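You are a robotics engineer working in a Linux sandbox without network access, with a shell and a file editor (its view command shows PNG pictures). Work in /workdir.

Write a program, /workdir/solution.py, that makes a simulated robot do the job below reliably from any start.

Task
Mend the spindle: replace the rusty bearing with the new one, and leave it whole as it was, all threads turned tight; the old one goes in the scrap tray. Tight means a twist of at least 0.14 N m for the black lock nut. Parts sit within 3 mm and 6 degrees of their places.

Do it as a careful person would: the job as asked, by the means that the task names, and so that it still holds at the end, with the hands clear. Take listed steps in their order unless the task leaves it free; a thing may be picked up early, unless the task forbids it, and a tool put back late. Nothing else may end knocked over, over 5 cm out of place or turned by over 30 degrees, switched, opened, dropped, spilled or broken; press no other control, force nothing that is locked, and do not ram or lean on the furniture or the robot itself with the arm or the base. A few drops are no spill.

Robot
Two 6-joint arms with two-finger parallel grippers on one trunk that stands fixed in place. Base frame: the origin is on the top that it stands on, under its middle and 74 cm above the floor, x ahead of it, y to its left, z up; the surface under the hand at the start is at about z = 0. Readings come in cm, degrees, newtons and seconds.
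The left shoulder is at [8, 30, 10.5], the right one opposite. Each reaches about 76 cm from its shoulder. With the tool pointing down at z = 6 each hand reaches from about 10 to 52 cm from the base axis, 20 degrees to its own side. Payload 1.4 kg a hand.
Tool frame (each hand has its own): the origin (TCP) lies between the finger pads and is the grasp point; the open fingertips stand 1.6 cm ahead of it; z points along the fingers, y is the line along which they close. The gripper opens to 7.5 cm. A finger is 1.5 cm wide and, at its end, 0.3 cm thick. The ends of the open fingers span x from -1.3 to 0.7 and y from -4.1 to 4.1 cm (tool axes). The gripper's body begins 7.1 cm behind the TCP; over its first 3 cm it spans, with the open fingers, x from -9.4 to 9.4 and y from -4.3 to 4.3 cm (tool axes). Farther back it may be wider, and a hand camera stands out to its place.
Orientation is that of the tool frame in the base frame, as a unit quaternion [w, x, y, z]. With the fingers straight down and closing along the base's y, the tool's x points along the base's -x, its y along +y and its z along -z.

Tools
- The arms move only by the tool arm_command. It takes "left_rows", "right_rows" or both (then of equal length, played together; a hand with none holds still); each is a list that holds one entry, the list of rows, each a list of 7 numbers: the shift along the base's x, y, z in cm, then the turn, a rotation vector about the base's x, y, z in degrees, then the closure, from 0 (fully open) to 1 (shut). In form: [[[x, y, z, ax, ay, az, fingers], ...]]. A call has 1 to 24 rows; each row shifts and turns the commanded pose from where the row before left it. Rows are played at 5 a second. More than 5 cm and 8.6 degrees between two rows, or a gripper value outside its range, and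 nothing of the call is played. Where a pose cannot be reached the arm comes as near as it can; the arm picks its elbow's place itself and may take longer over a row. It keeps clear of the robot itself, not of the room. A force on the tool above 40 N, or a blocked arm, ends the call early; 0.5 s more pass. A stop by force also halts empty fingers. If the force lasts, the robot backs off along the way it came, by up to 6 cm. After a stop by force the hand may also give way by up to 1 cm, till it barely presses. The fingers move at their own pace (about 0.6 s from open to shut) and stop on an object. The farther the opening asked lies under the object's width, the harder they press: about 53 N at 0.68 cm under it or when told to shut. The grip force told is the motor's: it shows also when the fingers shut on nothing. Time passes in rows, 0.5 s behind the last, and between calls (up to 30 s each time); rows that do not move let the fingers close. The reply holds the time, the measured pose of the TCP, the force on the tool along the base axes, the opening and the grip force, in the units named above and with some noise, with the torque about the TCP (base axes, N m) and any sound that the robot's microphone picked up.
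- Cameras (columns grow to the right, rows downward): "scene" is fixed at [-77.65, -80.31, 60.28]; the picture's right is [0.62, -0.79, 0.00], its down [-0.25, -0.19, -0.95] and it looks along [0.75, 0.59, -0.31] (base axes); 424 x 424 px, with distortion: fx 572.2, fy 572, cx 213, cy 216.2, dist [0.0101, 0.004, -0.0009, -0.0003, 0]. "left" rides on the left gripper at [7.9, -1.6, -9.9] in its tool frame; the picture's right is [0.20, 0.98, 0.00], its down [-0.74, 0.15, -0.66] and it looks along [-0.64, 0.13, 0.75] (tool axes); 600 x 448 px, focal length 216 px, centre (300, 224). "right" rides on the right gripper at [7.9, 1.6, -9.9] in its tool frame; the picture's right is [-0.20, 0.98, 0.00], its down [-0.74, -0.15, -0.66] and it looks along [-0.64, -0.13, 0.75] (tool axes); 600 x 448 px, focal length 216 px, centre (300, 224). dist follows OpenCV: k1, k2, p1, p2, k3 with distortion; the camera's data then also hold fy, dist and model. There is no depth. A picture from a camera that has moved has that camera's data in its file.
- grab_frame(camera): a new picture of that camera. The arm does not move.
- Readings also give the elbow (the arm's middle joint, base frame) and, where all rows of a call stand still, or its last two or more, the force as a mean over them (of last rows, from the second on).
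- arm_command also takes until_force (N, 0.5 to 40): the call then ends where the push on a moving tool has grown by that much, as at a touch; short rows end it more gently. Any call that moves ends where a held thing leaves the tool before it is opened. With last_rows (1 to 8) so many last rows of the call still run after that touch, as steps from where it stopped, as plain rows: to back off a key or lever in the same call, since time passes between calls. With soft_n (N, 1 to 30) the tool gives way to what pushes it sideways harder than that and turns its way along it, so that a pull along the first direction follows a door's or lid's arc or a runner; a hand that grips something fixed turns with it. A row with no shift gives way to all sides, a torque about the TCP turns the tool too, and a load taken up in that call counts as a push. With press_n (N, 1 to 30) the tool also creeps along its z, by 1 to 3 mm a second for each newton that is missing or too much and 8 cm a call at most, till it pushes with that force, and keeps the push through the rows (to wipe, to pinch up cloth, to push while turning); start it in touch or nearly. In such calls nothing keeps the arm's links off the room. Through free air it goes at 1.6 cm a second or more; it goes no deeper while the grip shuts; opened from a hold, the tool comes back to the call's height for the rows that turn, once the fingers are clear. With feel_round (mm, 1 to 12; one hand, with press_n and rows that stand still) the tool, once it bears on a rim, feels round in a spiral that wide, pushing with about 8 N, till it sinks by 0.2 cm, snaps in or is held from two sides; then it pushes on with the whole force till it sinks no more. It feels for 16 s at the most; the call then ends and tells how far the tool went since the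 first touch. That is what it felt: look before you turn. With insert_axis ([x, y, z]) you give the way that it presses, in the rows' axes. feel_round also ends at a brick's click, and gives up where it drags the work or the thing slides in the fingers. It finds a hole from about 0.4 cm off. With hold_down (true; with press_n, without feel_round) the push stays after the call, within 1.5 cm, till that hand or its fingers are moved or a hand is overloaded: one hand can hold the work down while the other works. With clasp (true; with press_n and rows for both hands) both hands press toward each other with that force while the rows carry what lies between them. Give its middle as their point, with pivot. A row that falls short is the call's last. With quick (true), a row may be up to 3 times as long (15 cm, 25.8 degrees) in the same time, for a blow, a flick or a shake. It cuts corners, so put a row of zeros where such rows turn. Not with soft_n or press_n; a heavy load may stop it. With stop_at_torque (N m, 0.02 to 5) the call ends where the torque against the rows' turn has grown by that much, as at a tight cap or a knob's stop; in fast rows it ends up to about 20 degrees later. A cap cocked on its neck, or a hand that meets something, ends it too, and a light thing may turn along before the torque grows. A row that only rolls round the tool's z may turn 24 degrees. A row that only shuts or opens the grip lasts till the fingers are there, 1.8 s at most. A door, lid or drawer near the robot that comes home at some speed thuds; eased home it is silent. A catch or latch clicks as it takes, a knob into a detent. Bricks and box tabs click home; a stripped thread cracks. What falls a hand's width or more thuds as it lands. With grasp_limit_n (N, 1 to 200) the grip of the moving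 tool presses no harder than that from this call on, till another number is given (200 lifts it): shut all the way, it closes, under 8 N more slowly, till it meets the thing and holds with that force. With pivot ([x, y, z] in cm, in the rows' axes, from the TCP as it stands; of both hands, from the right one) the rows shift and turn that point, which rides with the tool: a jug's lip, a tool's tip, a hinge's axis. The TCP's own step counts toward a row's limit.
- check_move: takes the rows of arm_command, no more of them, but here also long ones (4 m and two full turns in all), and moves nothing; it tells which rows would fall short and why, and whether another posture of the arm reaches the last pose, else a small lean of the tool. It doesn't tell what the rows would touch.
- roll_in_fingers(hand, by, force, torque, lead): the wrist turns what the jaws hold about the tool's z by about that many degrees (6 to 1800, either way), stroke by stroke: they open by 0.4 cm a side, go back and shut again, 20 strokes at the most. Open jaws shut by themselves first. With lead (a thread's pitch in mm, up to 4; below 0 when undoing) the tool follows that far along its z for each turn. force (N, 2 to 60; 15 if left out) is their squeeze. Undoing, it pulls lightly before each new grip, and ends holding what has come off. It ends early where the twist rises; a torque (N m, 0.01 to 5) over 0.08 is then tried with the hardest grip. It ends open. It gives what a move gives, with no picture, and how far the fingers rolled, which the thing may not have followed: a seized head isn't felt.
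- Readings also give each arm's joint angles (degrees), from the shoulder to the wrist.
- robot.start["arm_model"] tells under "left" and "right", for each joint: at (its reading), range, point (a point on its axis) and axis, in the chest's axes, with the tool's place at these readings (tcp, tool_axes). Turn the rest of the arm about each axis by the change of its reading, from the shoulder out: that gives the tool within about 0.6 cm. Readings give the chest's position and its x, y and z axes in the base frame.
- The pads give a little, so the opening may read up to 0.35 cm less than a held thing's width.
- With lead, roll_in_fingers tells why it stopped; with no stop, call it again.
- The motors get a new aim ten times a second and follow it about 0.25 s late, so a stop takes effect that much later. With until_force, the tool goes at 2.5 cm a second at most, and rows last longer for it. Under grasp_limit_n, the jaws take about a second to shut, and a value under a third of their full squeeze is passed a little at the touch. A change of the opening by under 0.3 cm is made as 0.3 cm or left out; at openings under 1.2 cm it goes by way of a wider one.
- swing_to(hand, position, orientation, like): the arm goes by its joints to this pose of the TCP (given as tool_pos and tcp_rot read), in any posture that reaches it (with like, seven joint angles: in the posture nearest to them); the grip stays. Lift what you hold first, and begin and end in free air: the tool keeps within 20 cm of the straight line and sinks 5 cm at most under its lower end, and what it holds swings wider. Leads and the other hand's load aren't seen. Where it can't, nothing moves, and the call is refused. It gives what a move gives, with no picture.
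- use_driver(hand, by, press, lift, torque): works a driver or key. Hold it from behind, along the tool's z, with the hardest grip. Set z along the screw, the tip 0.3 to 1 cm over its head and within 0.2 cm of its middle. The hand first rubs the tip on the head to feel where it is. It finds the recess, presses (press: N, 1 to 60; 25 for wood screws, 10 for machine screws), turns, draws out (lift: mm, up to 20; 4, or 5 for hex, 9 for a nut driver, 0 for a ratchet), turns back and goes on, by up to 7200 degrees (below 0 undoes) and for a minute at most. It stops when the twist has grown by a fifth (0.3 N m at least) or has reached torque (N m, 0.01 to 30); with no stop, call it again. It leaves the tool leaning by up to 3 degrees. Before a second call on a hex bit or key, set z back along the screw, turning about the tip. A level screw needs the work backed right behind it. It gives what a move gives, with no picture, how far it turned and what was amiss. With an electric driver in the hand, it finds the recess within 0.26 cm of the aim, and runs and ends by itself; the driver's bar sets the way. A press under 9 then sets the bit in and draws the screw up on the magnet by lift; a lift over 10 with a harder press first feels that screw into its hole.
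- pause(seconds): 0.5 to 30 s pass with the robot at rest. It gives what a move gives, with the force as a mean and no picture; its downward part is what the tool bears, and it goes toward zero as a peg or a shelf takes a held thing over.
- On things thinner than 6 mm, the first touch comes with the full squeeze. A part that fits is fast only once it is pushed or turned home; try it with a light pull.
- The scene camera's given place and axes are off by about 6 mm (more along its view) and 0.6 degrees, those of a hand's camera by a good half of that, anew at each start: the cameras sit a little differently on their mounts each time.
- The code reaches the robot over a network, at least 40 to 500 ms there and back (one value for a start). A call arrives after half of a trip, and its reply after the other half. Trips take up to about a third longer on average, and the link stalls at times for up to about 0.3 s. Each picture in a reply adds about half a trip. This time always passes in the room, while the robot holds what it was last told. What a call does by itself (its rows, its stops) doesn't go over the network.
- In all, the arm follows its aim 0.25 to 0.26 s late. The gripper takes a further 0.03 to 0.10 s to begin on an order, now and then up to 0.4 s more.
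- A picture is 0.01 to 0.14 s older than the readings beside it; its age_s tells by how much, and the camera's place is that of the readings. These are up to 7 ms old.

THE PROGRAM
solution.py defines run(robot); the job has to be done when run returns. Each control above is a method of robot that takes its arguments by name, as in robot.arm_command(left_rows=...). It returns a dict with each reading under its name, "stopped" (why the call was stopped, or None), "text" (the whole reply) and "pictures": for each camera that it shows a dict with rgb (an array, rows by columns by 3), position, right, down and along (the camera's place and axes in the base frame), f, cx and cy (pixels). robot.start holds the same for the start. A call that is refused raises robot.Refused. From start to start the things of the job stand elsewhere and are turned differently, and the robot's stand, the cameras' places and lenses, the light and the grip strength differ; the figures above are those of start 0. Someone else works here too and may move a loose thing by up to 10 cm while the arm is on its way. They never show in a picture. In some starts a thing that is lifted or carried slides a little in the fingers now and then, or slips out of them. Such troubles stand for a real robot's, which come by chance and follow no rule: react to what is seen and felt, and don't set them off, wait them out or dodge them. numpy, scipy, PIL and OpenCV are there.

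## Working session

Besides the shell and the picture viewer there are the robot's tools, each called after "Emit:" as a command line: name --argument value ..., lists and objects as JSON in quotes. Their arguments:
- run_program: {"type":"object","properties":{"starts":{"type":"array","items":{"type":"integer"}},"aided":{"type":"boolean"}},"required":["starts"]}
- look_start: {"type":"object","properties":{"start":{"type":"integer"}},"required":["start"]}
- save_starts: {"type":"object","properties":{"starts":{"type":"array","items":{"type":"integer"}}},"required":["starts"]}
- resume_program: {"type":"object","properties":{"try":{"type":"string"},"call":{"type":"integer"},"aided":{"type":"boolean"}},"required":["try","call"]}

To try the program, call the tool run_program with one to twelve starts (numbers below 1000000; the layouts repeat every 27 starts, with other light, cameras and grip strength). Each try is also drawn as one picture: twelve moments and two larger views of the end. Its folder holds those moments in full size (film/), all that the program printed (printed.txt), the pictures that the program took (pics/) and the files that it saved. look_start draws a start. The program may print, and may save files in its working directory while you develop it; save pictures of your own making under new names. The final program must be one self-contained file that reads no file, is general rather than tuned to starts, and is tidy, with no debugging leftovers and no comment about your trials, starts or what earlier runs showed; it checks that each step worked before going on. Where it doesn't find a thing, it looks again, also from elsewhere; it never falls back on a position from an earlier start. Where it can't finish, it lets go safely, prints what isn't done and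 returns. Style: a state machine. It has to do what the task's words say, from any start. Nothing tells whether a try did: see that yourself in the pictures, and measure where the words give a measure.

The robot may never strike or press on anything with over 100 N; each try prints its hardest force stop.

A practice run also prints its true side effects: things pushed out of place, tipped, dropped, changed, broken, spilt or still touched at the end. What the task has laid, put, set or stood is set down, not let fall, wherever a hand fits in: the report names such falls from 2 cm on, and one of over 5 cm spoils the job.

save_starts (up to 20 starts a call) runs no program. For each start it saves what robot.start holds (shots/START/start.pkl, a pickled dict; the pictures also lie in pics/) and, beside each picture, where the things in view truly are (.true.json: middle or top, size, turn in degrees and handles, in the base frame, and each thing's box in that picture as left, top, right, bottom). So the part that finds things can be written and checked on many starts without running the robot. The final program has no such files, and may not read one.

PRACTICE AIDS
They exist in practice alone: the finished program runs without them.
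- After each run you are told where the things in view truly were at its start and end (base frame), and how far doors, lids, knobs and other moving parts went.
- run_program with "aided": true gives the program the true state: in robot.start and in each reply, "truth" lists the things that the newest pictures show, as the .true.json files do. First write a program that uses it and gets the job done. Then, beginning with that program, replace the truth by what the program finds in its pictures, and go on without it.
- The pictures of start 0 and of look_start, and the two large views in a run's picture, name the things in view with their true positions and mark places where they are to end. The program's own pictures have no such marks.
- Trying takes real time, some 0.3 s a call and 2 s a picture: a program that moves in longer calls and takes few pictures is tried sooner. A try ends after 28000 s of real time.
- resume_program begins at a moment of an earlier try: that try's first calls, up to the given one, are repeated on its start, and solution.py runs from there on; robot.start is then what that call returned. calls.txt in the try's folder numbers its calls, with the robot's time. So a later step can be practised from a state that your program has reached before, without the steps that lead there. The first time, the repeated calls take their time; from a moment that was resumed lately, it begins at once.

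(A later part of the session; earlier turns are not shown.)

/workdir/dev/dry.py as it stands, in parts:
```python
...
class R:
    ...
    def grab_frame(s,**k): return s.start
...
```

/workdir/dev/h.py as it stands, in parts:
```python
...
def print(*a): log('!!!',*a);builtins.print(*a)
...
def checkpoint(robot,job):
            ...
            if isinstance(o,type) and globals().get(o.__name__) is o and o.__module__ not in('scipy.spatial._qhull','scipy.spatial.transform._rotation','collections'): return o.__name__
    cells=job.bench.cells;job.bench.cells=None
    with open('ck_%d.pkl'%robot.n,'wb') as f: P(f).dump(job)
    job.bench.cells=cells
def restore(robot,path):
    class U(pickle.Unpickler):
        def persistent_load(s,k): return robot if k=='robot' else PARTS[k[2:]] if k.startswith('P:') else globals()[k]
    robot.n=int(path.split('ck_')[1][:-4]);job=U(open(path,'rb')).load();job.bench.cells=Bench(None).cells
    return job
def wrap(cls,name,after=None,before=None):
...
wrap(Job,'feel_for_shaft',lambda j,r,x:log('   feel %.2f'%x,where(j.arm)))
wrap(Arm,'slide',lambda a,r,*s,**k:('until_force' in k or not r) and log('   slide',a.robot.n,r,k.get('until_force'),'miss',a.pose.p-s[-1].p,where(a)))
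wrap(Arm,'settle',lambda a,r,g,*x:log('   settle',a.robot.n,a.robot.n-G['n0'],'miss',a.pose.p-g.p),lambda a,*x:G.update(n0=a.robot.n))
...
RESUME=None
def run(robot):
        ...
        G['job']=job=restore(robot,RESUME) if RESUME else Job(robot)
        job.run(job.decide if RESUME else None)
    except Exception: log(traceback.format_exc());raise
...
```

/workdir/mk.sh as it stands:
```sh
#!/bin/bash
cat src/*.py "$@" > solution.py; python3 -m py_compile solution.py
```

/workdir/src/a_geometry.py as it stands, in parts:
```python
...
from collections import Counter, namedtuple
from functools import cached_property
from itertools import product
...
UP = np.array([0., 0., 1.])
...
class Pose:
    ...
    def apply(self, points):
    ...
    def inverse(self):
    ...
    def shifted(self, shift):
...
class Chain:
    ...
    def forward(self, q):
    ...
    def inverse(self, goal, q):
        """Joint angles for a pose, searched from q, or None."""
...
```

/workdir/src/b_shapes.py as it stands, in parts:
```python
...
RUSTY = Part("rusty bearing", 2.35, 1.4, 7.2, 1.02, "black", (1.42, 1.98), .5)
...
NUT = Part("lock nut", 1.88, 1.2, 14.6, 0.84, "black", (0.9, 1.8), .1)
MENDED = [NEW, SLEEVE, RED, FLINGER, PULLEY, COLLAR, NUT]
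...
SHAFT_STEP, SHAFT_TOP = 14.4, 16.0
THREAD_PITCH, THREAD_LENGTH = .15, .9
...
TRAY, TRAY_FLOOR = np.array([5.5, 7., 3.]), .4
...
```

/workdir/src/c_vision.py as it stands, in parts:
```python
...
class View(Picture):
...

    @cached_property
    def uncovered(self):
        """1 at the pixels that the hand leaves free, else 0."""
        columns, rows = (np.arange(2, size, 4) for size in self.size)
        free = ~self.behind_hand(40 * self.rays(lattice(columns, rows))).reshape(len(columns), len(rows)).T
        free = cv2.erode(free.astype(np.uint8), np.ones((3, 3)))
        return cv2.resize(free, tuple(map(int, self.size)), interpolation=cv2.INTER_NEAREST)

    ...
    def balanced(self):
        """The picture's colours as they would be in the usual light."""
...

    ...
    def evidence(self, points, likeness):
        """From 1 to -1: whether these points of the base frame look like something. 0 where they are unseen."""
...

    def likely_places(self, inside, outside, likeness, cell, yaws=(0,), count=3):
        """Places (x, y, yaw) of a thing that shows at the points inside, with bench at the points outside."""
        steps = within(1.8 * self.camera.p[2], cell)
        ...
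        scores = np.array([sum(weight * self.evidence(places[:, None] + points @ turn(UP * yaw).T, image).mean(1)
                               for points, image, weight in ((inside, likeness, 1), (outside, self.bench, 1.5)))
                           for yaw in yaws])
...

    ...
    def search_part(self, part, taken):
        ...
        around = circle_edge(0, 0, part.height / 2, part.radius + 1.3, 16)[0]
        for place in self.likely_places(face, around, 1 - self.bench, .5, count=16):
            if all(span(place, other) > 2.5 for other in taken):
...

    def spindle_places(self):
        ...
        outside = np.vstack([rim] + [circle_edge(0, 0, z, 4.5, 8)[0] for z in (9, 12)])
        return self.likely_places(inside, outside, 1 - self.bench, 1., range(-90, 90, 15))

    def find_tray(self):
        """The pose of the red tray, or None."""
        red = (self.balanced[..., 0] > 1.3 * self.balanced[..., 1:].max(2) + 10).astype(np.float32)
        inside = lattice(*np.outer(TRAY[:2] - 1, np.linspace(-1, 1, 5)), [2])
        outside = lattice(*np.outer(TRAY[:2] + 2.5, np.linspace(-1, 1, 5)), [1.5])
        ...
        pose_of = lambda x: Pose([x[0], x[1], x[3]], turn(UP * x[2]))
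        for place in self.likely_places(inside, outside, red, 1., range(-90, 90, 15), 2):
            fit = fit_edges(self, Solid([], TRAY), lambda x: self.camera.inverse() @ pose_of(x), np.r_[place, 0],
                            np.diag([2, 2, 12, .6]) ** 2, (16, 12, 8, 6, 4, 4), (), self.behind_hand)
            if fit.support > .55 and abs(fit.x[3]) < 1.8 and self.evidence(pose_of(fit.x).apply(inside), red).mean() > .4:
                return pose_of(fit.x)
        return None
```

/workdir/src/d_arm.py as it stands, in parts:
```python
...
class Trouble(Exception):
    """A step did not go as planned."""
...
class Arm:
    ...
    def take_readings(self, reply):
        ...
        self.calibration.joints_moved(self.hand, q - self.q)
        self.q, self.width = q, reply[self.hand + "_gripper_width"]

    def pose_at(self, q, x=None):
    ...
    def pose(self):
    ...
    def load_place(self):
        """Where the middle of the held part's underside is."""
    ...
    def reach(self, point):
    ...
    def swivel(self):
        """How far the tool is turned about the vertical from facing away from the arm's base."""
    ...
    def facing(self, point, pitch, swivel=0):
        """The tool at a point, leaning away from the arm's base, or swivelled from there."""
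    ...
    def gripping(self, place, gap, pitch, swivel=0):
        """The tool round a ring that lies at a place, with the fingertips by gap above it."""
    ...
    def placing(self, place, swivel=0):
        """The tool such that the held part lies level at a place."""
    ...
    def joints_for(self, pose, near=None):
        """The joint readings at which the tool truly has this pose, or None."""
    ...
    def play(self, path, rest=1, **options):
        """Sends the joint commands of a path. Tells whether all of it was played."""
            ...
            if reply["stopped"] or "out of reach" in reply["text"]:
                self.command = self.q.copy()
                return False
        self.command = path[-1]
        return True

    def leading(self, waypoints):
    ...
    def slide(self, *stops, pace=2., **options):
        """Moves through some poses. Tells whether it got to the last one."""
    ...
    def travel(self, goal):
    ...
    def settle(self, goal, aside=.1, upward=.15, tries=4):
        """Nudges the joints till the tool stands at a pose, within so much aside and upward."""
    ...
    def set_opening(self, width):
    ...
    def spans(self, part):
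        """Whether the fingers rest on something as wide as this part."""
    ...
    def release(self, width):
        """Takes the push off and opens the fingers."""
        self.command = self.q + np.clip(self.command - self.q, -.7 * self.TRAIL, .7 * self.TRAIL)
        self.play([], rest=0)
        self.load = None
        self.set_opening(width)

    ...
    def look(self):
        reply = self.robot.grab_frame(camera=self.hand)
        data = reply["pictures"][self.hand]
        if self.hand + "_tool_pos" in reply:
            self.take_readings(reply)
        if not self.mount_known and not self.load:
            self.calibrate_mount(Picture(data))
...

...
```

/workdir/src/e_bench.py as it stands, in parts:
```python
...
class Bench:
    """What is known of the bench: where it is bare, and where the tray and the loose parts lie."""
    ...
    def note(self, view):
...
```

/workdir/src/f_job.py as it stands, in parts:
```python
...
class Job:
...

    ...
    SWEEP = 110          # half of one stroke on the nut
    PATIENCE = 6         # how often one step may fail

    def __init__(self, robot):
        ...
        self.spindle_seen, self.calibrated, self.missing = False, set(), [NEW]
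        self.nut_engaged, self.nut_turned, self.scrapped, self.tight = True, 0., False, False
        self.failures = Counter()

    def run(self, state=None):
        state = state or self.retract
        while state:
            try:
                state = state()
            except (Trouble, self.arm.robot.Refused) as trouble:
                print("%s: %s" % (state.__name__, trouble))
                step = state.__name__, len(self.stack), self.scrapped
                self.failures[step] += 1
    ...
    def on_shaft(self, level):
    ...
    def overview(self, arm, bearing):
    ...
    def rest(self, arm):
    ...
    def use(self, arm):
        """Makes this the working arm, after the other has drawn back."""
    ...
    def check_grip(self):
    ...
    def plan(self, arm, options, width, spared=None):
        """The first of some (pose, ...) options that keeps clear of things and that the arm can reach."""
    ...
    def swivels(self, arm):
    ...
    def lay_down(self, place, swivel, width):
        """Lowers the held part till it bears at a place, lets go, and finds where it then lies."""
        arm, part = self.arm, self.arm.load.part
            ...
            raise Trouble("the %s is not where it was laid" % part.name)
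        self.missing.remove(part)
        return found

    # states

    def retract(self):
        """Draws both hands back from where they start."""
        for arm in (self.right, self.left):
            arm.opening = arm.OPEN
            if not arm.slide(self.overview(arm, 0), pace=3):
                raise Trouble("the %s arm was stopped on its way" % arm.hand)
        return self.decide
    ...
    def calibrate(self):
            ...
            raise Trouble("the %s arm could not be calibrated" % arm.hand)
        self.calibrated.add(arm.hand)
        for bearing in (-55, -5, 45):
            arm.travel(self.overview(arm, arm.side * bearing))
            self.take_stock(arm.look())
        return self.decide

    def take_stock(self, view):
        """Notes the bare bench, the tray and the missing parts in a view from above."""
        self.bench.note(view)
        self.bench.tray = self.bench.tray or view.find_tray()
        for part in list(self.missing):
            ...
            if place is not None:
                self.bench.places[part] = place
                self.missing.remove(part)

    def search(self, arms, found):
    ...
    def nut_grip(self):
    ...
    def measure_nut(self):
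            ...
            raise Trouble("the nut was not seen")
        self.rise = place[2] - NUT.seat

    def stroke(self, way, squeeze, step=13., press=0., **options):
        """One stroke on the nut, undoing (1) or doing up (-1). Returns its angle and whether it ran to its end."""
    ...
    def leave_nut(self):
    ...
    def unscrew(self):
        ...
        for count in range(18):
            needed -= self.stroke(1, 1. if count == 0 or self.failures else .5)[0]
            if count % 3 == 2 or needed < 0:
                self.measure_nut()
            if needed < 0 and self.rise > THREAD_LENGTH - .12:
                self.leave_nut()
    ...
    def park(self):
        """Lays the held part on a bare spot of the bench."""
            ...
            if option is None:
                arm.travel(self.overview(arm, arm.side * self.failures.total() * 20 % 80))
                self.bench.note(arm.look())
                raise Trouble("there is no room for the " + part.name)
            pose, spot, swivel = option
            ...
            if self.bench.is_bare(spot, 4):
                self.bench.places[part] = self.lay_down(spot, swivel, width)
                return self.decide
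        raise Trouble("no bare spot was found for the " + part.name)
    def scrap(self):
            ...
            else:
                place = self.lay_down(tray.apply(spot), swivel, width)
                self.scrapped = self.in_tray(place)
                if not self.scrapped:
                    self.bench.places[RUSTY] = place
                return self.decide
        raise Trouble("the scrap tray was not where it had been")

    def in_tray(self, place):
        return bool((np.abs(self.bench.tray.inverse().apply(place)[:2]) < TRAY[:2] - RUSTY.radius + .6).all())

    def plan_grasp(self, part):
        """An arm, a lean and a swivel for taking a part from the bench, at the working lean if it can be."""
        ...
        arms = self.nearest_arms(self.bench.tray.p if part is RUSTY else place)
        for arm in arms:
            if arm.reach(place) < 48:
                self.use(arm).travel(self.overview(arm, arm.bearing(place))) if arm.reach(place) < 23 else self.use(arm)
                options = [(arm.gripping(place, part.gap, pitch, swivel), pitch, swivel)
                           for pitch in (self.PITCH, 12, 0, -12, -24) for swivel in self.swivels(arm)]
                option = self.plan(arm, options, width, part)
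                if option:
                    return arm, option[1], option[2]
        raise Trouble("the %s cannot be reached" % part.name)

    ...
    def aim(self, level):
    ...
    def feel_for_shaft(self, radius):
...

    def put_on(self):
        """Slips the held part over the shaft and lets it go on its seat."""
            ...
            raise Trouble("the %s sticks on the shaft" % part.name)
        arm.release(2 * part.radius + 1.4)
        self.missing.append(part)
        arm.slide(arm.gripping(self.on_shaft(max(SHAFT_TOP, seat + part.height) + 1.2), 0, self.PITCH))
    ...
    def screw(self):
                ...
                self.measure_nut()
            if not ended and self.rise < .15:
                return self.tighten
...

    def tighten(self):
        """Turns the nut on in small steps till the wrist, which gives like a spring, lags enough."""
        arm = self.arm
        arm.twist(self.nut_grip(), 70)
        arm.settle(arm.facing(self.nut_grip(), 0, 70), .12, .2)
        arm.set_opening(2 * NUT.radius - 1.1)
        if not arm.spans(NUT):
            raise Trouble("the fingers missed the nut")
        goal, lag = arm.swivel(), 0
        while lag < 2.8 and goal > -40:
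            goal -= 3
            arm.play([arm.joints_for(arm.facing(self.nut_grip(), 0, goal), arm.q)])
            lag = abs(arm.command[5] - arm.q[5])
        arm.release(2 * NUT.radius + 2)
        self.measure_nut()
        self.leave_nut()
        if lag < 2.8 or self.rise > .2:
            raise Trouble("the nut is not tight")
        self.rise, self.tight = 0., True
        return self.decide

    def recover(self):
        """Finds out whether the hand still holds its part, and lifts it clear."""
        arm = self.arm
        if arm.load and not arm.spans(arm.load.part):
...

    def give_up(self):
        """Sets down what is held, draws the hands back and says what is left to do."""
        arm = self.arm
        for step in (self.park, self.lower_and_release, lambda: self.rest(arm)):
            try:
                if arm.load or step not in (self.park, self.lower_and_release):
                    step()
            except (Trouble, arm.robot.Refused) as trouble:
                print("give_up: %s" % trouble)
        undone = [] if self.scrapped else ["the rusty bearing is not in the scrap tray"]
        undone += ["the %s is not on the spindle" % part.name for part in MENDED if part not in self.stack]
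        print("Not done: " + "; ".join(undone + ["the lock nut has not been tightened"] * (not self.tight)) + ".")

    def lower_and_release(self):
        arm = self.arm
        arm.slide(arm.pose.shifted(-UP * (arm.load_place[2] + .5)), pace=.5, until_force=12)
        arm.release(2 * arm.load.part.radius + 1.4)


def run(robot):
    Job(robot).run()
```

```bash
cd /workdir && cp -r src src_015 && python3 - <<'EOF'
import re
def sub(path, old, new, n=1):
    s=open(path).read()
    assert s.count(old)>=1, (path, old)
    assert n!=1 or s.count(old)==1, (path, old, s.count(old))
    open(path,'w').write(s.replace(old,new))
A='src/d_arm.py';J='src/f_job.py';V='src/c_vision.py'
sub('src/a_geometry.py','from functools import','from contextlib import suppress\nfrom functools import')
sub(A,'''                self.command = self.q.copy()
                return False
        self.command = path[-1]
        return True
''','''                self.command = self.abreast(path) if "row's line" in reply["text"] else self.q.copy()
                return False
        self.command = path[-1]
        return True

    def abreast(self, path):
        """The command on a nearly straight path that is as far along it as the tool has got."""
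        commands = np.array([self.command] + path)
        points = np.array([self.chain.forward(q).p for q in commands])
        ahead = np.maximum.accumulate((points - self.chain.forward(self.q).p) @ (points[-1] - points[0]))
        return np.array([np.interp(0, ahead, joint) for joint in commands.T])
''')
sub(A,'''        self.command = self.q + np.clip(self.command - self.q, -.7 * self.TRAIL, .7 * self.TRAIL)
        self.play([], rest=0)
''','''        self.play([self.q + np.clip(self.command - self.q, -.7 * self.TRAIL, .7 * self.TRAIL)], rest=0)
''')
sub(A,'''        reply = self.robot.grab_frame(camera=self.hand)
        data = reply["pictures"][self.hand]
        if self.hand + "_tool_pos" in reply:
            self.take_readings(reply)
''','''        data = self.robot.grab_frame(camera=self.hand)["pictures"][self.hand]
''')
sub(A,'''        self.q, self.width = q, reply[self.hand + "_gripper_width"]
''','''        self.q, self.width, self.torque = q, reply[self.hand + "_gripper_width"], reply[self.hand + "_ft_torque"][2]
''')
sub(V,'''    @cached_property
    def grain(self):''','''    @cached_property
    def red(self):
        """1 at the pixels that have the tray's colour, else 0."""
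        return (self.balanced[..., 0] > 1.3 * self.balanced[..., 1:].max(2) + 10).astype(np.float32)

    @cached_property
    def grain(self):''')
sub(V,'''    def likely_places(self, inside, outside, likeness, cell, yaws=(0,), count=3):
        """Places (x, y, yaw) of a thing that shows at the points inside, with bench at the points outside."""''','''    def likely_places(self, inside, likeness, outside, ground, cell, yaws=(0,), count=3):
        """Places (x, y, yaw) of a thing whose likeness shows at the points inside, with ground at those outside."""''')
sub(V,"(outside, self.bench, 1.5)))","(outside, ground, 1.5)))")
sub(V,'''        for place in self.likely_places(face, around, 1 - self.bench, .5, count=16):''','''        ground = np.maximum(self.bench, self.red) if part is RUSTY else self.bench
        for place in self.likely_places(face, 1 - ground, around, ground, .5, count=16):''')
sub(V,"self.likely_places(inside, outside, 1 - self.bench, 1., range(-90, 90, 15))","self.likely_places(inside, 1 - self.bench, outside, self.bench, 1., range(-90, 90, 15))")
sub(V,'''        red = (self.balanced[..., 0] > 1.3 * self.balanced[..., 1:].max(2) + 10).astype(np.float32)
        inside''','''        inside''')
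sub(V,"self.likely_places(inside, outside, red, 1., range(-90, 90, 15), 2)","self.likely_places(inside, self.red, outside, self.bench, 1., range(-90, 90, 15), 2)")
sub(V,'''            if fit.support > .55 and abs(fit.x[3]) < 1.8 and self.evidence(pose_of(fit.x).apply(inside), red).mean() > .4:
                return pose_of(fit.x)''','''            redness = self.evidence(pose_of(fit.x).apply(inside), self.red).mean()
            if fit.support > .55 and abs(fit.x[3]) < 1.8 and redness > .4:
                return pose_of(fit.x)''')
sub(J,'''    def run(self, state=None):
        state = state or self.retract
''','''    def run(self):
        state = self.retract
''')
sub(J,'''            except (Trouble, self.arm.robot.Refused) as trouble:
                print("%s: %s" % (state.__name__, trouble))
                step =''','''            except self.troubles as trouble:
                print("%s: %s" % (state.__name__, trouble))
                step =''')
sub(J,'''        self.nut_engaged, self.nut_turned, self.scrapped, self.tight = True, 0., False, False
        self.failures = Counter()
''','''        self.nut_engaged, self.scrapped, self.tight = True, False, False
        self.troubles, self.failures = (Trouble, robot.Refused), Counter()
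''')
sub(J,'''    PATIENCE = 6         # how often one step may fail
''','''    TWIST = .33          # N m that the nut is tightened with, beyond the wrist's friction
    PATIENCE = 6         # how often one step may fail
''')
sub(J,'''        self.calibrated.add(arm.hand)
        for bearing in (-55, -5, 45):
            arm.travel(self.overview(arm, arm.side * bearing))
            self.take_stock(arm.look())
        return self.decide
''','''        self.calibrated.add(arm.hand)
        self.survey()
        return self.decide

    def survey(self):
        """Looks over the working arm's side of the bench."""
        for bearing in (-55, -5, 45):
            self.arm.travel(self.overview(self.arm, self.arm.side * bearing))
            self.take_stock(self.arm.look())
''')
sub(J,'''                self.bench.places[part] = place
                self.missing.remove(part)
''','''                self.missing.remove(part)
                self.record(part, place)

    def record(self, part, place):
        """Notes where a part lies. The rusty bearing is done with once it lies in the tray."""
        tray = self.bench.tray
        if part is RUSTY and tray and (np.abs(tray.inverse().apply(place)[:2]) < TRAY[:2] - 1).all():
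            self.scrapped = True
        else:
            self.bench.places[part] = place
''')
sub(J,'''        self.missing.remove(part)
        return found
''','''        self.missing.remove(part)
        self.record(part, found)
''')
sub(J,"lets go, and finds where it then lies.","lets go, and notes where it then lies.")
sub(J,'''                self.bench.places[part] = self.lay_down(spot, swivel, width)
''','''                self.lay_down(spot, swivel, width)
''')
sub(J,'''                place = self.lay_down(tray.apply(spot), swivel, width)
                self.scrapped = self.in_tray(place)
                if not self.scrapped:
                    self.bench.places[RUSTY] = place
''','''                self.lay_down(tray.apply(spot), swivel, width)
''')
sub(J,'''    def in_tray(self, place):
        return bool((np.abs(self.bench.tray.inverse().apply(place)[:2]) < TRAY[:2] - RUSTY.radius + .6).all())

''','')
sub(J,'''                arm.travel(self.overview(arm, arm.side * self.failures.total() * 20 % 80))
                self.bench.note(arm.look())
''','''                self.survey()
''')
sub(J,'''        for arm in arms:
            if arm.reach(place) < 48:
                self.use(arm).travel(self.overview(arm, arm.bearing(place))) if arm.reach(place) < 23 else self.use(arm)
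                options = [(arm.gripping(place, part.gap, pitch, swivel), pitch, swivel)
                           for pitch in (self.PITCH, 12, 0, -12, -24) for swivel in self.swivels(arm)]
                option = self.plan(arm, options, width, part)
                if option:
                    return arm, option[1], option[2]
''','''        for arm in (arm for arm in arms if arm.reach(place) < 48):
            self.use(arm)
            if arm.reach(place) < 23:
                arm.travel(self.overview(arm, arm.bearing(place)))
            options = [(arm.gripping(place, part.gap, pitch, swivel), pitch, swivel)
                       for pitch in (self.PITCH, 12, 0, -12, -24) for swivel in self.swivels(arm)]
            option = self.plan(arm, options, width, part)
            if option:
                return arm, option[1], option[2]
''')
sub(J,"        self.rise = place[2] - NUT.seat\n","        self.rise = np.clip(place[2] - NUT.seat, 0, THREAD_LENGTH)\n")
sub(J,"self.stroke(1, 1. if count == 0 or self.failures else .5)[0]","self.stroke(1, 1. if self.rise < .15 else .5)[0]")
sub(J,"if needed < 0 and self.rise > THREAD_LENGTH - .12:","if needed < 0 and self.rise > THREAD_LENGTH - .17:")
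s=open(J).read()
a=s.index("    def put_on(self):");b=s.index("        arm.release(2 * part.radius + 1.4)\n        self.missing.append(part)")
s=s[:a]+'''    def lower_onto(self, seat):
        """Lowers the held part along the shaft in steps too short to press hard, feeling round where it catches."""
        arm, catches = self.arm, 0
        low_enough = min(seat + .35, SHAFT_TOP - .28)
        while arm.load_place[2] > low_enough and catches < (3 if arm.load_place[2] > SHAFT_TOP - .25 else 6):
            goal = max(arm.load_place[2] - 1.2, seat - .45)
            arm.slide(arm.placing(self.on_shaft(goal)), pace=.5)
            self.check_grip()
            if arm.load_place[2] > max(goal + .6, low_enough):
                self.feel_for_shaft(.25 + .08 * (catches % 3))
                catches += 1
        if arm.load_place[2] > min(seat + 1.2, SHAFT_TOP - .25):
            raise Trouble("the %s does not go down the shaft" % arm.load.part.name)

    def put_on(self):
        """Slips the held part over the shaft and lets it go on its seat."""
        arm, part = self.arm, self.arm.load.part
        seat = part.seat + (THREAD_LENGTH if part is NUT else 0)
        arm.travel(arm.placing(self.on_shaft(SHAFT_TOP + 1.2)))
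        self.aim(SHAFT_TOP + .65)
        self.aim(SHAFT_TOP + .3)
        if abs(arm.load.pitch - self.PITCH) > 5:
            return self.decide
        self.lower_onto(seat)
'''+s[b:]
a=s.index("    def tighten(self):");b=s.index("    def recover(self):")
s=s[:a]+'''    def tighten(self):
        """Turns the nut on in small steps till it resists with the twist wanted."""
        arm = self.arm
        arm.twist(self.nut_grip(), 85)
        arm.twist(self.nut_grip(), 70, step=4)
        friction = abs(arm.torque)
        arm.settle(arm.facing(self.nut_grip(), 0, 70), .12, .2)
        arm.set_opening(2 * NUT.radius - 1.1)
        if not arm.spans(NUT):
            raise Trouble("the fingers missed the nut")
        goal, twist = arm.swivel(), 0
        while twist < self.TWIST and goal > -40:
            goal -= 3 if twist < .15 else 1.5
            arm.play([arm.joints_for(arm.facing(self.nut_grip(), 0, goal), arm.q)])
            twist = arm.torque - friction
        arm.release(2 * NUT.radius + 2)
        self.measure_nut()
        self.leave_nut()
        if twist < self.TWIST or self.rise > .25:
            raise Trouble("the nut is not tight")
        self.rise, self.tight = 0., True
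        return self.decide

'''+s[b:]
a=s.index("    def give_up(self):");b=s.index("def run(robot):")
s=s[:a]+'''    def give_up(self):
        """Sets down what is held, draws the hand back and says what is left to do."""
        arm = self.arm
        with suppress(*self.troubles):
            if arm.load:
                self.park()
        with suppress(*self.troubles):
            if arm.load:
                arm.slide(arm.pose.shifted(-UP * (arm.load_place[2] + .5)), pace=.5, until_force=12)
                arm.release(2 * arm.load.part.radius + 1.4)
        with suppress(*self.troubles):
            self.rest(arm)
        undone = [] if self.scrapped else ["the rusty bearing is not in the scrap tray"]
        undone += ["the %s is not on the spindle" % part.name for part in MENDED if part not in self.stack]
        print("Not done: " + "; ".join(undone + ["the lock nut has not been tightened"] * (not self.tight)) + ".")


'''+s[b:]
s=s.replace("if not ended and self.rise < .15:","if not ended and self.rise < .22:")
open(J,'w').write(s)
H='dev/h.py'
sub(H,"job.run(job.decide if RESUME else None)","if RESUME: job.retract=job.decide\n        job.run()")
sub(H,"    cells=job.bench.cells;job.bench.cells=None\n","    cells=job.bench.cells;job.bench.cells=None;tr=job.troubles;job.troubles=None;job.__dict__.pop('retract',0)\n")
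sub(H,"    job.bench.cells=cells\n","    job.bench.cells=cells;job.troubles=tr\n")
sub(H,"job.bench.cells=Bench(None).cells\n","job.bench.cells=Bench(None).cells;job.troubles=(Trouble,robot.Refused)\n")
sub(H,"('until_force' in k or not r)","('until_force' in k or not r or k.get('pace')==.5)")
EOF
./mk.sh dev/h.py; grep -n "likely_places" src/*.py dev/*.py | cut -c1-140; nproc; free -g | head -2
```

```text
src/c_vision.py:171:    def likely_places(self, inside, likeness, outside, ground, cell, yaws=(0,), count=3):
src/c_vision.py:232:        for place in self.likely_places(face, 1 - ground, around, ground, .5, count=16):
src/c_vision.py:245:        return self.likely_places(inside, 1 - self.bench, outside, self.bench, 1., range(-90, 90, 15))
src/c_vision.py:253:        for place in self.likely_places(inside, self.red, outside, self.bench, 1., range(-90, 90, 15), 2):
2
               total        used        free      shared  buff/cache   available
Mem:               3           0           3           0           0           3
```

Emit:
run_program --starts '[1,2,3,4,7,11,17,20,23,24,25,27]' --aided true

```text
start 1: the program ran to its end; ended at 1086 s after 590 calls; force stops 0; side effects: none; picture: runs/016_start1/film.png
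truly, at the start (base frame, cm): new bearing middle [7.5, 8.2, 0.7], turned 159.0 degrees; steel spacer sleeve middle [14.0, -5.0, 9.3], turned -90.0 degrees; red bearing middle [14.0, -5.0, 10.6], turned -90.0 degrees; black flinger ring middle [14.0, -5.0, 11.7], turned -90.0 degrees; toothed pulley middle [14.0, -5.0, 12.9], turned -90.0 degrees; brass thrust collar middle [14.0, -5.0, 14.1], turned -90.0 degrees; black lock nut middle [14.0, -5.0, 15.2], turned -90.0 degrees; rusty bearing middle [14.0, -5.0, 7.9], turned -90.0 degrees; scrap top [21.0, -35.0, 0.4], turned -90.0 degrees; oil can middle [47.0, 40.0, 9.3], turned -90.0 degrees; scrap tray middle [21.0, -35.0, 1.5], turned -90.0 degrees; leaflet middle [45.0, -8.4, 13.3], turned -102.0 degrees; yellow-marked valve body middle [34.5, -53.0, 2.5], turned -90.0 degrees
truly, at the end (base frame, cm): new bearing middle [14.0, -5.0, 7.9], turned 149.0 degrees; steel spacer sleeve middle [14.0, -5.0, 9.3], turned -91.0 degrees; red bearing middle [14.0, -5.0, 10.6], turned -90.0 degrees; black flinger ring middle [14.0, -5.0, 11.7], turned -110.0 degrees; toothed pulley middle [14.0, -5.0, 12.9], turned -120.0 degrees; brass thrust collar middle [14.0, -5.0, 14.1], turned -121.0 degrees; black lock nut middle [14.0, -5.0, 15.2], turned 161.0 degrees; rusty bearing middle [20.8, -35.0, 1.1], turned 154.0 degrees; scrap top [21.0, -35.0, 0.4], turned -90.0 degrees; scrap tray middle [21.0, -35.0, 1.5], turned -90.0 degrees; oil can middle [47.0, 40.0, 9.3], turned -90.0 degrees; yellow-marked valve body middle [34.5, -53.0, 2.5], turned -90.0 degrees; leaflet middle [45.0, -8.4, 13.3], turned -102.0 degrees
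take_off: the fingers missed the thrust collar
take_off: the fingers missed the thrust collar
take_off: the fingers missed the thrust collar
take_off: the fingers missed the thrust collar
take_off: the red bearing has left the fingers
scrap: the scrap tray was not where it had been
The spindle is mended and the rusty bearing is in the scrap tray.

start 2: the program ran to its end; ended at 959 s after 521 calls; force stops 0; side effects: none; picture: runs/016_start2/film.png
truly, at the start (base frame, cm): new bearing middle [5.1, 15.5, 0.7], turned 68.0 degrees; steel spacer sleeve middle [14.0, -5.0, 9.3], turned -90.0 degrees; red bearing middle [14.0, -5.0, 10.6], turned -90.0 degrees; black flinger ring middle [14.0, -5.0, 11.7], turned -90.0 degrees; toothed pulley middle [14.0, -5.0, 12.9], turned -90.0 degrees; brass thrust collar middle [14.0, -5.0, 14.1], turned -90.0 degrees; black lock nut middle [14.0, -5.0, 15.2], turned -90.0 degrees; rusty bearing middle [14.0, -5.0, 7.9], turned -90.0 degrees; scrap top [21.0, -35.0, 0.4], turned -90.0 degrees; oil can middle [47.0, 40.0, 9.3], turned -90.0 degrees; scrap tray middle [21.0, -35.0, 1.5], turned -90.0 degrees; yellow-marked valve body middle [34.5, -53.0, 2.5], turned -90.0 degrees; leaflet middle [43.7, 6.1, 13.3], turned -95.0 degrees
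truly, at the end (base frame, cm): new bearing middle [14.0, -5.0, 7.9], turned 48.0 degrees; steel spacer sleeve middle [14.0, -5.0, 9.3], turned -149.0 degrees; red bearing middle [14.0, -5.0, 10.6], turned -148.0 degrees; black flinger ring middle [14.0, -5.0, 11.7], turned -173.0 degrees; toothed pulley middle [14.0, -5.0, 12.9], turned -173.0 degrees; brass thrust collar middle [14.0, -5.0, 14.1], turned -173.0 degrees; black lock nut middle [14.0, -5.0, 15.2], turned 163.0 degrees; rusty bearing middle [20.9, -34.8, 1.1], turned 159.0 degrees; scrap top [21.0, -35.0, 0.4], turned -90.0 degrees; scrap tray middle [21.0, -35.0, 1.5], turned -90.0 degrees; oil can middle [47.0, 40.0, 9.3], turned -90.0 degrees; yellow-marked valve body middle [34.5, -53.0, 2.5], turned -90.0 degrees; leaflet middle [43.7, 6.1, 13.3], turned -95.0 degrees
pick: the new bearing is not where it was
The spindle is mended and the rusty bearing is in the scrap tray.

start 3: the program ran to its end; ended at 275 s after 144 calls; force stops 0; side effects: none; picture: runs/016_start3/film.png
truly, at the start (base frame, cm): new bearing middle [4.9, 14.9, 0.7], turned -21.0 degrees; steel spacer sleeve middle [14.0, 5.0, 9.3], turned -90.0 degrees; red bearing middle [14.0, 5.0, 10.6], turned -90.0 degrees; black flinger ring middle [14.0, 5.0, 11.7], turned -90.0 degrees; toothed pulley middle [14.0, 5.0, 12.9], turned -90.0 degrees; brass thrust collar middle [14.0, 5.0, 14.1], turned -90.0 degrees; black lock nut middle [14.0, 5.0, 15.2], turned -90.0 degrees; rusty bearing middle [14.0, 5.0, 7.9], turned -90.0 degrees; scrap top [21.0, -25.0, 0.4], turned -90.0 degrees; scrap tray middle [21.0, -25.0, 1.5], turned -90.0 degrees; yellow-marked valve body middle [34.5, -43.0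, 2.5], turned -90.0 degrees; oil can middle [47.0, 50.0, 9.3], turned -90.0 degrees; leaflet middle [40.8, -3.0, 13.3], turned -82.0 degrees
truly, at the end (base frame, cm): new bearing middle [4.9, 14.9, 0.7], turned -21.0 degrees; steel spacer sleeve middle [14.0, 5.0, 9.3], turned -90.0 degrees; red bearing middle [14.0, 5.0, 10.6], turned -90.0 degrees; black flinger ring middle [14.0, 5.0, 11.7], turned -89.0 degrees; toothed pulley middle [14.0, 5.0, 12.9], turned -87.0 degrees; brass thrust collar middle [14.0, 5.0, 14.1], turned -86.0 degrees; black lock nut middle [29.7, 25.0, 0.6], turned 4.0 degrees; rusty bearing middle [14.0, 5.0, 7.9], turned -90.0 degrees; scrap top [21.0, -25.0, 0.4], turned -90.0 degrees; scrap tray middle [21.0, -25.0, 1.5], turned -90.0 degrees; yellow-marked valve body middle [34.5, -43.0, 2.5], turned -90.0 degrees; oil can middle [47.0, 50.0, 9.3], turned -90.0 degrees; leaflet middle [40.8, -3.0, 13.3], turned -82.0 degrees
take_off: the fingers missed the thrust collar
take_off: the fingers missed the thrust collar
take_off: the fingers missed the thrust collar
take_off: the fingers missed the thrust collar
take_off: the fingers missed the thrust collar
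take_off: the fingers missed the thrust collar
Not done: the rusty bearing is not in the scrap tray; the new bearing is not on the spindle; the lock nut is not on the spindle; the lock nut has not been tightened.

start 4: the program ran to its end; ended at 866 s after 492 calls; force stops 0; side effects: none; picture: runs/016_start4/film.png
truly, at the start (base frame, cm): new bearing middle [23.3, 3.6, 0.7], turned -91.0 degrees; steel spacer sleeve middle [14.0, -10.0, 9.3], turned -90.0 degrees; red bearing middle [14.0, -10.0, 10.6], turned -90.0 degrees; black flinger ring middle [14.0, -10.0, 11.7], turned -90.0 degrees; toothed pulley middle [14.0, -10.0, 12.9], turned -90.0 degrees; brass thrust collar middle [14.0, -10.0, 14.1], turned -90.0 degrees; black lock nut middle [14.0, -10.0, 15.2], turned -90.0 degrees; rusty bearing middle [14.0, -10.0, 7.9], turned -90.0 degrees; scrap top [21.0, -40.0, 0.4], turned -90.0 degrees; oil can middle [47.0, 35.0, 9.3], turned -90.0 degrees; scrap tray middle [21.0, -40.0, 1.5], turned -90.0 degrees; leaflet middle [42.8, -10.8, 13.3], turned -81.0 degrees; yellow-marked valve body middle [34.5, -58.0, 2.5], turned -90.0 degrees
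truly, at the end (base frame, cm): new bearing middle [14.0, -10.0, 7.9], turned -113.0 degrees; steel spacer sleeve middle [14.0, -10.0, 9.3], turned -104.0 degrees; red bearing middle [14.0, -10.0, 10.6], turned -104.0 degrees; black flinger ring middle [14.0, -10.0, 11.7], turned -124.0 degrees; toothed pulley middle [14.0, -10.0, 12.9], turned -109.0 degrees; brass thrust collar middle [14.0, -10.0, 14.1], turned -112.0 degrees; black lock nut middle [14.0, -10.0, 15.2], turned 172.0 degrees; rusty bearing middle [20.6, -40.0, 1.1], turned 149.0 degrees; scrap top [21.0, -40.0, 0.4], turned -90.0 degrees; scrap tray middle [21.0, -40.0, 1.5], turned -90.0 degrees; oil can middle [47.0, 35.0, 9.3], turned -90.0 degrees; leaflet middle [42.8, -10.8, 13.3], turned -81.0 degrees; yellow-marked valve body middle [34.5, -58.0, 2.5], turned -90.0 degrees
take_off: the fingers missed the thrust collar
pick: the spacer sleeve is not where it was
The spindle is mended and the rusty bearing is in the scrap tray.

start 7: the program ran to its end; ended at 86 s after 66 calls; force stops 0; side effects: none; picture: runs/016_start7/film.png
truly, at the start (base frame, cm): new bearing middle [17.6, 7.9, 0.7], turned -54.0 degrees; steel spacer sleeve middle [14.0, -10.0, 9.3], turned -90.0 degrees; red bearing middle [14.0, -10.0, 10.6], turned -90.0 degrees; black flinger ring middle [14.0, -10.0, 11.7], turned -90.0 degrees; toothed pulley middle [14.0, -10.0, 12.9], turned -90.0 degrees; brass thrust collar middle [14.0, -10.0, 14.1], turned -90.0 degrees; black lock nut middle [14.0, -10.0, 15.2], turned -90.0 degrees; rusty bearing middle [14.0, -10.0, 7.9], turned -90.0 degrees; oil can middle [47.0, 35.0, 9.3], turned -90.0 degrees; scrap tray middle [21.0, -40.0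, 1.5], turned -90.0 degrees; leaflet middle [47.7, -4.0, 13.3], turned -79.0 degrees; yellow-marked valve body middle [34.5, -58.0, 2.5], turned -90.0 degrees
truly, at the end (base frame, cm): new bearing middle [17.6, 7.9, 0.7], turned -54.0 degrees; steel spacer sleeve middle [14.0, -10.0, 9.3], turned -90.0 degrees; red bearing middle [14.0, -10.0, 10.6], turned -90.0 degrees; black flinger ring middle [14.0, -10.0, 11.7], turned -90.0 degrees; toothed pulley middle [14.0, -10.0, 12.9], turned -90.0 degrees; brass thrust collar middle [14.0, -10.0, 14.1], turned -90.0 degrees; black lock nut middle [14.0, -10.0, 15.2], turned -90.0 degrees; rusty bearing middle [14.0, -10.0, 7.9], turned -90.0 degrees; scrap top [21.0, -40.0, 0.4], turned -90.0 degrees; scrap tray middle [21.0, -40.0, 1.5], turned -90.0 degrees; oil can middle [47.0, 35.0, 9.3], turned -90.0 degrees; yellow-marked valve body middle [34.5, -58.0, 2.5], turned -90.0 degrees; leaflet middle [47.7, -4.0, 13.3], turned -79.0 degrees
calibrate: the right arm could not be calibrated
calibrate: the right arm could not be calibrated
calibrate: the right arm could not be calibrated
calibrate: the right arm could not be calibrated
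calibrate: the right arm could not be calibrated
calibrate: the right arm could not be calibrated
Not done: the rusty bearing is not in the scrap tray; the new bearing is not on the spindle; the lock nut has not been tightened.

start 11: the program ran to its end; ended at 829 s after 494 calls; force stops 0; side effects: none; picture: runs/016_start11/film.png
truly, at the start (base frame, cm): new bearing middle [21.2, 34.8, 0.7], turned -89.0 degrees; steel spacer sleeve middle [14.0, 5.0, 9.3], turned -90.0 degrees; red bearing middle [14.0, 5.0, 10.6], turned -90.0 degrees; black flinger ring middle [14.0, 5.0, 11.7], turned -90.0 degrees; toothed pulley middle [14.0, 5.0, 12.9], turned -90.0 degrees; brass thrust collar middle [14.0, 5.0, 14.1], turned -90.0 degrees; black lock nut middle [14.0, 5.0, 15.2], turned -90.0 degrees; rusty bearing middle [14.0, 5.0, 7.9], turned -90.0 degrees; scrap top [21.0, -25.0, 0.4], turned -90.0 degrees; scrap tray middle [21.0, -25.0, 1.5], turned -90.0 degrees; yellow-marked valve body middle [34.5, -43.0, 2.5], turned -90.0 degrees; oil can middle [47.0, 50.0, 9.3], turned -90.0 degrees; leaflet middle [46.7, -3.8, 13.3], turned -97.0 degrees
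truly, at the end (base frame, cm): new bearing middle [14.0, 5.0, 7.9], turned 148.0 degrees; steel spacer sleeve middle [14.0, 5.0, 9.3], turned -87.0 degrees; red bearing middle [14.0, 5.0, 10.6], turned -88.0 degrees; black flinger ring middle [14.0, 5.0, 11.7], turned -86.0 degrees; toothed pulley middle [14.0, 5.0, 12.9], turned -86.0 degrees; brass thrust collar middle [14.0, 5.0, 14.1], turned -83.0 degrees; black lock nut middle [14.0, 5.0, 15.2], turned 162.0 degrees; rusty bearing middle [20.9, -25.2, 1.1], turned -170.0 degrees; scrap top [21.0, -25.0, 0.4], turned -90.0 degrees; scrap tray middle [21.0, -25.0, 1.5], turned -90.0 degrees; yellow-marked valve body middle [34.5, -43.0, 2.5], turned -90.0 degrees; oil can middle [47.0, 50.0, 9.3], turned -90.0 degrees; leaflet middle [46.7, -3.8, 13.3], turned -97.0 degrees
take_off: the fingers missed the thrust collar
take_off: the fingers missed the thrust collar
pick: the thrust collar is not where it was
The spindle is mended and the rusty bearing is in the scrap tray.

start 17: the program ran to its end; ended at 265 s after 148 calls; force stops 0; side effects: none; picture: runs/016_start17/film.png
truly, at the start (base frame, cm): new bearing middle [6.9, 10.6, 0.7], turned -30.0 degrees; steel spacer sleeve middle [14.0, -5.0, 9.3], turned -90.0 degrees; red bearing middle [14.0, -5.0, 10.6], turned -90.0 degrees; black flinger ring middle [14.0, -5.0, 11.7], turned -90.0 degrees; toothed pulley middle [14.0, -5.0, 12.9], turned -90.0 degrees; brass thrust collar middle [14.0, -5.0, 14.1], turned -90.0 degrees; black lock nut middle [14.0, -5.0, 15.2], turned -90.0 degrees; rusty bearing middle [14.0, -5.0, 7.9], turned -90.0 degrees; scrap top [21.0, -35.0, 0.4], turned -90.0 degrees; oil can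 middle [47.0, 40.0, 9.3], turned -90.0 degrees; scrap tray middle [21.0, -35.0, 1.5], turned -90.0 degrees; yellow-marked valve body middle [34.5, -53.0, 2.5], turned -90.0 degrees; leaflet middle [33.3, -2.7, 13.3], turned -89.0 degrees
truly, at the end (base frame, cm): new bearing middle [6.9, 10.6, 0.7], turned -30.0 degrees; steel spacer sleeve middle [14.0, -5.0, 9.3], turned -90.0 degrees; red bearing middle [14.0, -5.0, 10.6], turned -90.0 degrees; black flinger ring middle [14.0, -5.0, 11.7], turned -93.0 degrees; toothed pulley middle [14.0, -5.0, 12.9], turned -93.0 degrees; brass thrust collar middle [14.0, -5.0, 14.1], turned -93.0 degrees; black lock nut middle [29.3, 26.3, 0.6], turned -128.0 degrees; rusty bearing middle [14.0, -5.0, 7.9], turned -90.0 degrees; scrap top [21.0, -35.0, 0.4], turned -90.0 degrees; scrap tray middle [21.0, -35.0, 1.5], turned -90.0 degrees; oil can middle [47.0, 40.0, 9.3], turned -90.0 degrees; leaflet middle [33.2, -2.6, 13.3], turned -89.0 degrees; yellow-marked valve body middle [34.5, -53.0, 2.5], turned -90.0 degrees
take_off: the fingers missed the thrust collar
take_off: the fingers missed the thrust collar
take_off: the fingers missed the thrust collar
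take_off: the fingers missed the thrust collar
take_off: the fingers missed the thrust collar
take_off: the fingers missed the thrust collar
Not done: the rusty bearing is not in the scrap tray; the new bearing is not on the spindle; the lock nut is not on the spindle; the lock nut has not been tightened.

start 20: the program ran to its end; ended at 926 s after 551 calls; force stops 0; side effects: none; picture: runs/016_start20/film.png
truly, at the start (base frame, cm): steel spacer sleeve middle [14.0, 5.0, 9.3], turned -90.0 degrees; red bearing middle [14.0, 5.0, 10.6], turned -90.0 degrees; black flinger ring middle [14.0, 5.0, 11.7], turned -90.0 degrees; toothed pulley middle [14.0, 5.0, 12.9], turned -90.0 degrees; brass thrust collar middle [14.0, 5.0, 14.1], turned -90.0 degrees; black lock nut middle [14.0, 5.0, 15.2], turned -90.0 degrees; rusty bearing middle [14.0, 5.0, 7.9], turned -90.0 degrees; scrap top [21.0, -25.0, 0.4], turned -90.0 degrees; scrap tray middle [21.0, -25.0, 1.5], turned -90.0 degrees; yellow-marked valve body middle [34.5, -43.0, 2.5], turned -90.0 degrees; oil can middle [47.0, 50.0, 9.3], turned -90.0 degrees; leaflet middle [44.7, -6.6, 13.3], turned -78.0 degrees
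truly, at the end (base frame, cm): new bearing middle [14.0, 5.0, 7.9], turned 1.0 degrees; steel spacer sleeve middle [14.0, 5.0, 9.3], turned -91.0 degrees; red bearing middle [14.0, 5.0, 10.6], turned -90.0 degrees; black flinger ring middle [14.0, 5.0, 11.7], turned -90.0 degrees; toothed pulley middle [14.0, 5.0, 12.9], turned -90.0 degrees; brass thrust collar middle [14.0, 5.0, 14.1], turned -90.0 degrees; black lock nut middle [14.0, 5.0, 15.2], turned -58.0 degrees; rusty bearing middle [21.0, -25.3, 1.1], turned -170.0 degrees; scrap top [21.0, -25.0, 0.4], turned -90.0 degrees; scrap tray middle [21.0, -25.0, 1.5], turned -90.0 degrees; yellow-marked valve body middle [34.5, -43.0, 2.5], turned -90.0 degrees; oil can middle [47.0, 50.0, 9.3], turned -90.0 degrees; leaflet middle [44.7, -6.6, 13.3], turned -78.0 degrees
take_off: the fingers missed the thrust collar
The spindle is mended and the rusty bearing is in the scrap tray.

start 23: the program ran to its end; ended at 845 s after 478 calls; force stops 0; side effects: none; picture: runs/016_start23/film.png
truly, at the start (base frame, cm): new bearing middle [15.6, 17.4, 0.7], turned -16.0 degrees; steel spacer sleeve middle [14.0, 5.0, 9.3], turned -90.0 degrees; red bearing middle [14.0, 5.0, 10.6], turned -90.0 degrees; black flinger ring middle [14.0, 5.0, 11.7], turned -90.0 degrees; toothed pulley middle [14.0, 5.0, 12.9], turned -90.0 degrees; brass thrust collar middle [14.0, 5.0, 14.1], turned -90.0 degrees; black lock nut middle [14.0, 5.0, 15.2], turned -90.0 degrees; rusty bearing middle [14.0, 5.0, 7.9], turned -90.0 degrees; scrap top [21.0, -25.0, 0.4], turned -90.0 degrees; yellow-marked valve body middle [34.5, -43.0, 2.5], turned -90.0 degrees; oil can middle [47.0, 50.0, 9.3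], turned -90.0 degrees; scrap tray middle [21.0, -25.0, 1.5], turned -90.0 degrees; leaflet middle [43.2, 0.3, 13.3], turned -83.0 degrees
truly, at the end (base frame, cm): new bearing middle [14.0, 5.0, 7.9], turned -58.0 degrees; steel spacer sleeve middle [14.0, 5.0, 9.3], turned -90.0 degrees; red bearing middle [14.0, 5.0, 10.6], turned -90.0 degrees; black flinger ring middle [14.0, 5.0, 11.7], turned -90.0 degrees; toothed pulley middle [14.0, 5.0, 12.9], turned -91.0 degrees; brass thrust collar middle [14.0, 5.0, 14.1], turned -89.0 degrees; black lock nut middle [14.0, 5.0, 15.2], turned 169.0 degrees; rusty bearing middle [21.0, -24.9, 1.1], turned 176.0 degrees; scrap top [21.0, -25.0, 0.4], turned -90.0 degrees; scrap tray middle [21.0, -25.0, 1.5], turned -90.0 degrees; yellow-marked valve body middle [34.5, -43.0, 2.5], turned -90.0 degrees; oil can middle [47.0, 50.0, 9.3], turned -90.0 degrees; leaflet middle [43.2, 0.3, 13.3], turned -83.0 degrees
The spindle is mended and the rusty bearing is in the scrap tray.

start 24: the program ran to its end; ended at 119 s after 69 calls; force stops 0; side effects: none; picture: runs/016_start24/film.png
truly, at the start (base frame, cm): new bearing middle [12.7, 13.6, 0.7], turned -10.0 degrees; steel spacer sleeve middle [14.0, -5.0, 9.3], turned -90.0 degrees; red bearing middle [14.0, -5.0, 10.6], turned -90.0 degrees; black flinger ring middle [14.0, -5.0, 11.7], turned -90.0 degrees; toothed pulley middle [14.0, -5.0, 12.9], turned -90.0 degrees; brass thrust collar middle [14.0, -5.0, 14.1], turned -90.0 degrees; black lock nut middle [14.0, -5.0, 15.2], turned -90.0 degrees; rusty bearing middle [14.0, -5.0, 7.9], turned -90.0 degrees; oil can middle [47.0, 40.0, 9.3], turned -90.0 degrees; scrap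 tray middle [21.0, -35.0, 1.5], turned -90.0 degrees; yellow-marked valve body middle [34.5, -53.0, 2.5], turned -90.0 degrees; leaflet middle [37.5, 3.3, 13.3], turned -90.0 degrees
truly, at the end (base frame, cm): scrap top [21.0, -35.0, 0.4], turned -90.0 degrees; scrap tray middle [21.0, -35.0, 1.5], turned -90.0 degrees; leaflet middle [21.6, 4.8, 11.4], turned -5.0 degrees; oil can middle [47.0, 40.0, 9.3], turned -90.0 degrees; yellow-marked valve body middle [34.5, -53.0, 2.5], turned -90.0 degrees
calibrate: the left arm could not be calibrated
calibrate: the left arm could not be calibrated
calibrate: the left arm could not be calibrated
calibrate: the left arm could not be calibrated
calibrate: the left arm could not be calibrated
calibrate: the left arm could not be calibrated
Not done: the rusty bearing is not in the scrap tray; the new bearing is not on the spindle; the lock nut has not been tightened.

start 25: the program ran to its end; ended at 292 s after 155 calls; force stops 0; side effects: none; picture: runs/016_start25/film.png
truly, at the start (base frame, cm): new bearing middle [16.1, 23.9, 0.7], turned 75.0 degrees; steel spacer sleeve middle [14.0, 5.0, 9.3], turned -90.0 degrees; red bearing middle [14.0, 5.0, 10.6], turned -90.0 degrees; black flinger ring middle [14.0, 5.0, 11.7], turned -90.0 degrees; toothed pulley middle [14.0, 5.0, 12.9], turned -90.0 degrees; brass thrust collar middle [14.0, 5.0, 14.1], turned -90.0 degrees; black lock nut middle [14.0, 5.0, 15.2], turned -90.0 degrees; rusty bearing middle [14.0, 5.0, 7.9], turned -90.0 degrees; yellow-marked valve body middle [34.5, -43.0, 2.5], turned -90.0 degrees; leaflet middle [41.6, 14.6, 13.3], turned -99.0 degrees; scrap tray middle [21.0, -25.0, 1.5], turned -90.0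 degrees; oil can middle [47.0, 50.0, 9.3], turned -90.0 degrees
truly, at the end (base frame, cm): new bearing middle [16.1, 23.9, 0.7], turned 75.0 degrees; steel spacer sleeve middle [14.0, 5.0, 9.3], turned -90.0 degrees; red bearing middle [14.0, 5.0, 10.6], turned -90.0 degrees; black flinger ring middle [14.0, 5.0, 11.7], turned -90.0 degrees; toothed pulley middle [14.0, 5.0, 12.9], turned -84.0 degrees; brass thrust collar middle [14.0, 5.0, 14.1], turned -84.0 degrees; black lock nut middle [25.2, 20.5, 0.6], turned -154.0 degrees; rusty bearing middle [14.0, 5.0, 7.9], turned -90.0 degrees; scrap top [21.0, -25.0, 0.4], turned -90.0 degrees; scrap tray middle [21.0, -25.0, 1.5], turned -90.0 degrees; yellow-marked valve body middle [34.5, -43.0, 2.5], turned -90.0 degrees; leaflet middle [41.6, 14.6, 13.3], turned -99.0 degrees; oil can middle [47.0, 50.0, 9.3], turned -90.0 degrees
take_off: the fingers missed the thrust collar
take_off: the fingers missed the thrust collar
take_off: the fingers missed the thrust collar
take_off: the fingers missed the thrust collar
take_off: the fingers missed the thrust collar
take_off: the fingers missed the thrust collar
Not done: the rusty bearing is not in the scrap tray; the new bearing is not on the spindle; the lock nut is not on the spindle; the lock nut has not been tightened.

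start 27: the program ran to its end; ended at 924 s after 504 calls; force stops 0; side effects: none; picture: runs/016_start27/film.png
truly, at the start (base frame, cm): new bearing middle [24.2, 21.0, 0.7], turned 67.0 degrees; steel spacer sleeve middle [14.0, -5.0, 9.3], turned -90.0 degrees; red bearing middle [14.0, -5.0, 10.6], turned -90.0 degrees; black flinger ring middle [14.0, -5.0, 11.7], turned -90.0 degrees; toothed pulley middle [14.0, -5.0, 12.9], turned -90.0 degrees; brass thrust collar middle [14.0, -5.0, 14.1], turned -90.0 degrees; black lock nut middle [14.0, -5.0, 15.2], turned -90.0 degrees; rusty bearing middle [14.0, -5.0, 7.9], turned -90.0 degrees; scrap top [21.0, -35.0, 0.4], turned -90.0 degrees; oil can middle [47.0, 40.0, 9.3], turned -90.0 degrees; leaflet middle [44.6, -13.8, 13.3], turned -106.0 degrees; scrap tray middle [21.0, -35.0, 1.5], turned -90.0 degrees; yellow-marked valve body middle [34.5, -53.0, 2.5], turned -90.0 degrees
truly, at the end (base frame, cm): new bearing middle [14.0, -5.0, 7.9], turned 0.0 degrees; steel spacer sleeve middle [14.0, -5.0, 9.3], turned -90.0 degrees; red bearing middle [14.0, -5.0, 10.6], turned -90.0 degrees; black flinger ring middle [14.0, -5.0, 11.7], turned -91.0 degrees; toothed pulley middle [14.0, -5.0, 12.9], turned -87.0 degrees; brass thrust collar middle [14.0, -5.0, 14.1], turned -87.0 degrees; black lock nut middle [14.0, -5.0, 15.2], turned -62.0 degrees; rusty bearing middle [20.9, -34.9, 1.1], turned 158.0 degrees; scrap top [21.0, -35.0, 0.4], turned -90.0 degrees; scrap tray middle [21.0, -35.0, 1.5], turned -90.0 degrees; leaflet middle [44.6, -13.8, 13.3], turned -106.0 degrees; oil can middle [47.0, 40.0, 9.3], turned -90.0 degrees; yellow-marked valve body middle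 [34.5, -53.0, 2.5], turned -90.0 degrees
pick: the new bearing has left the fingers
The spindle is mended and the rusty bearing is in the scrap tray.
```

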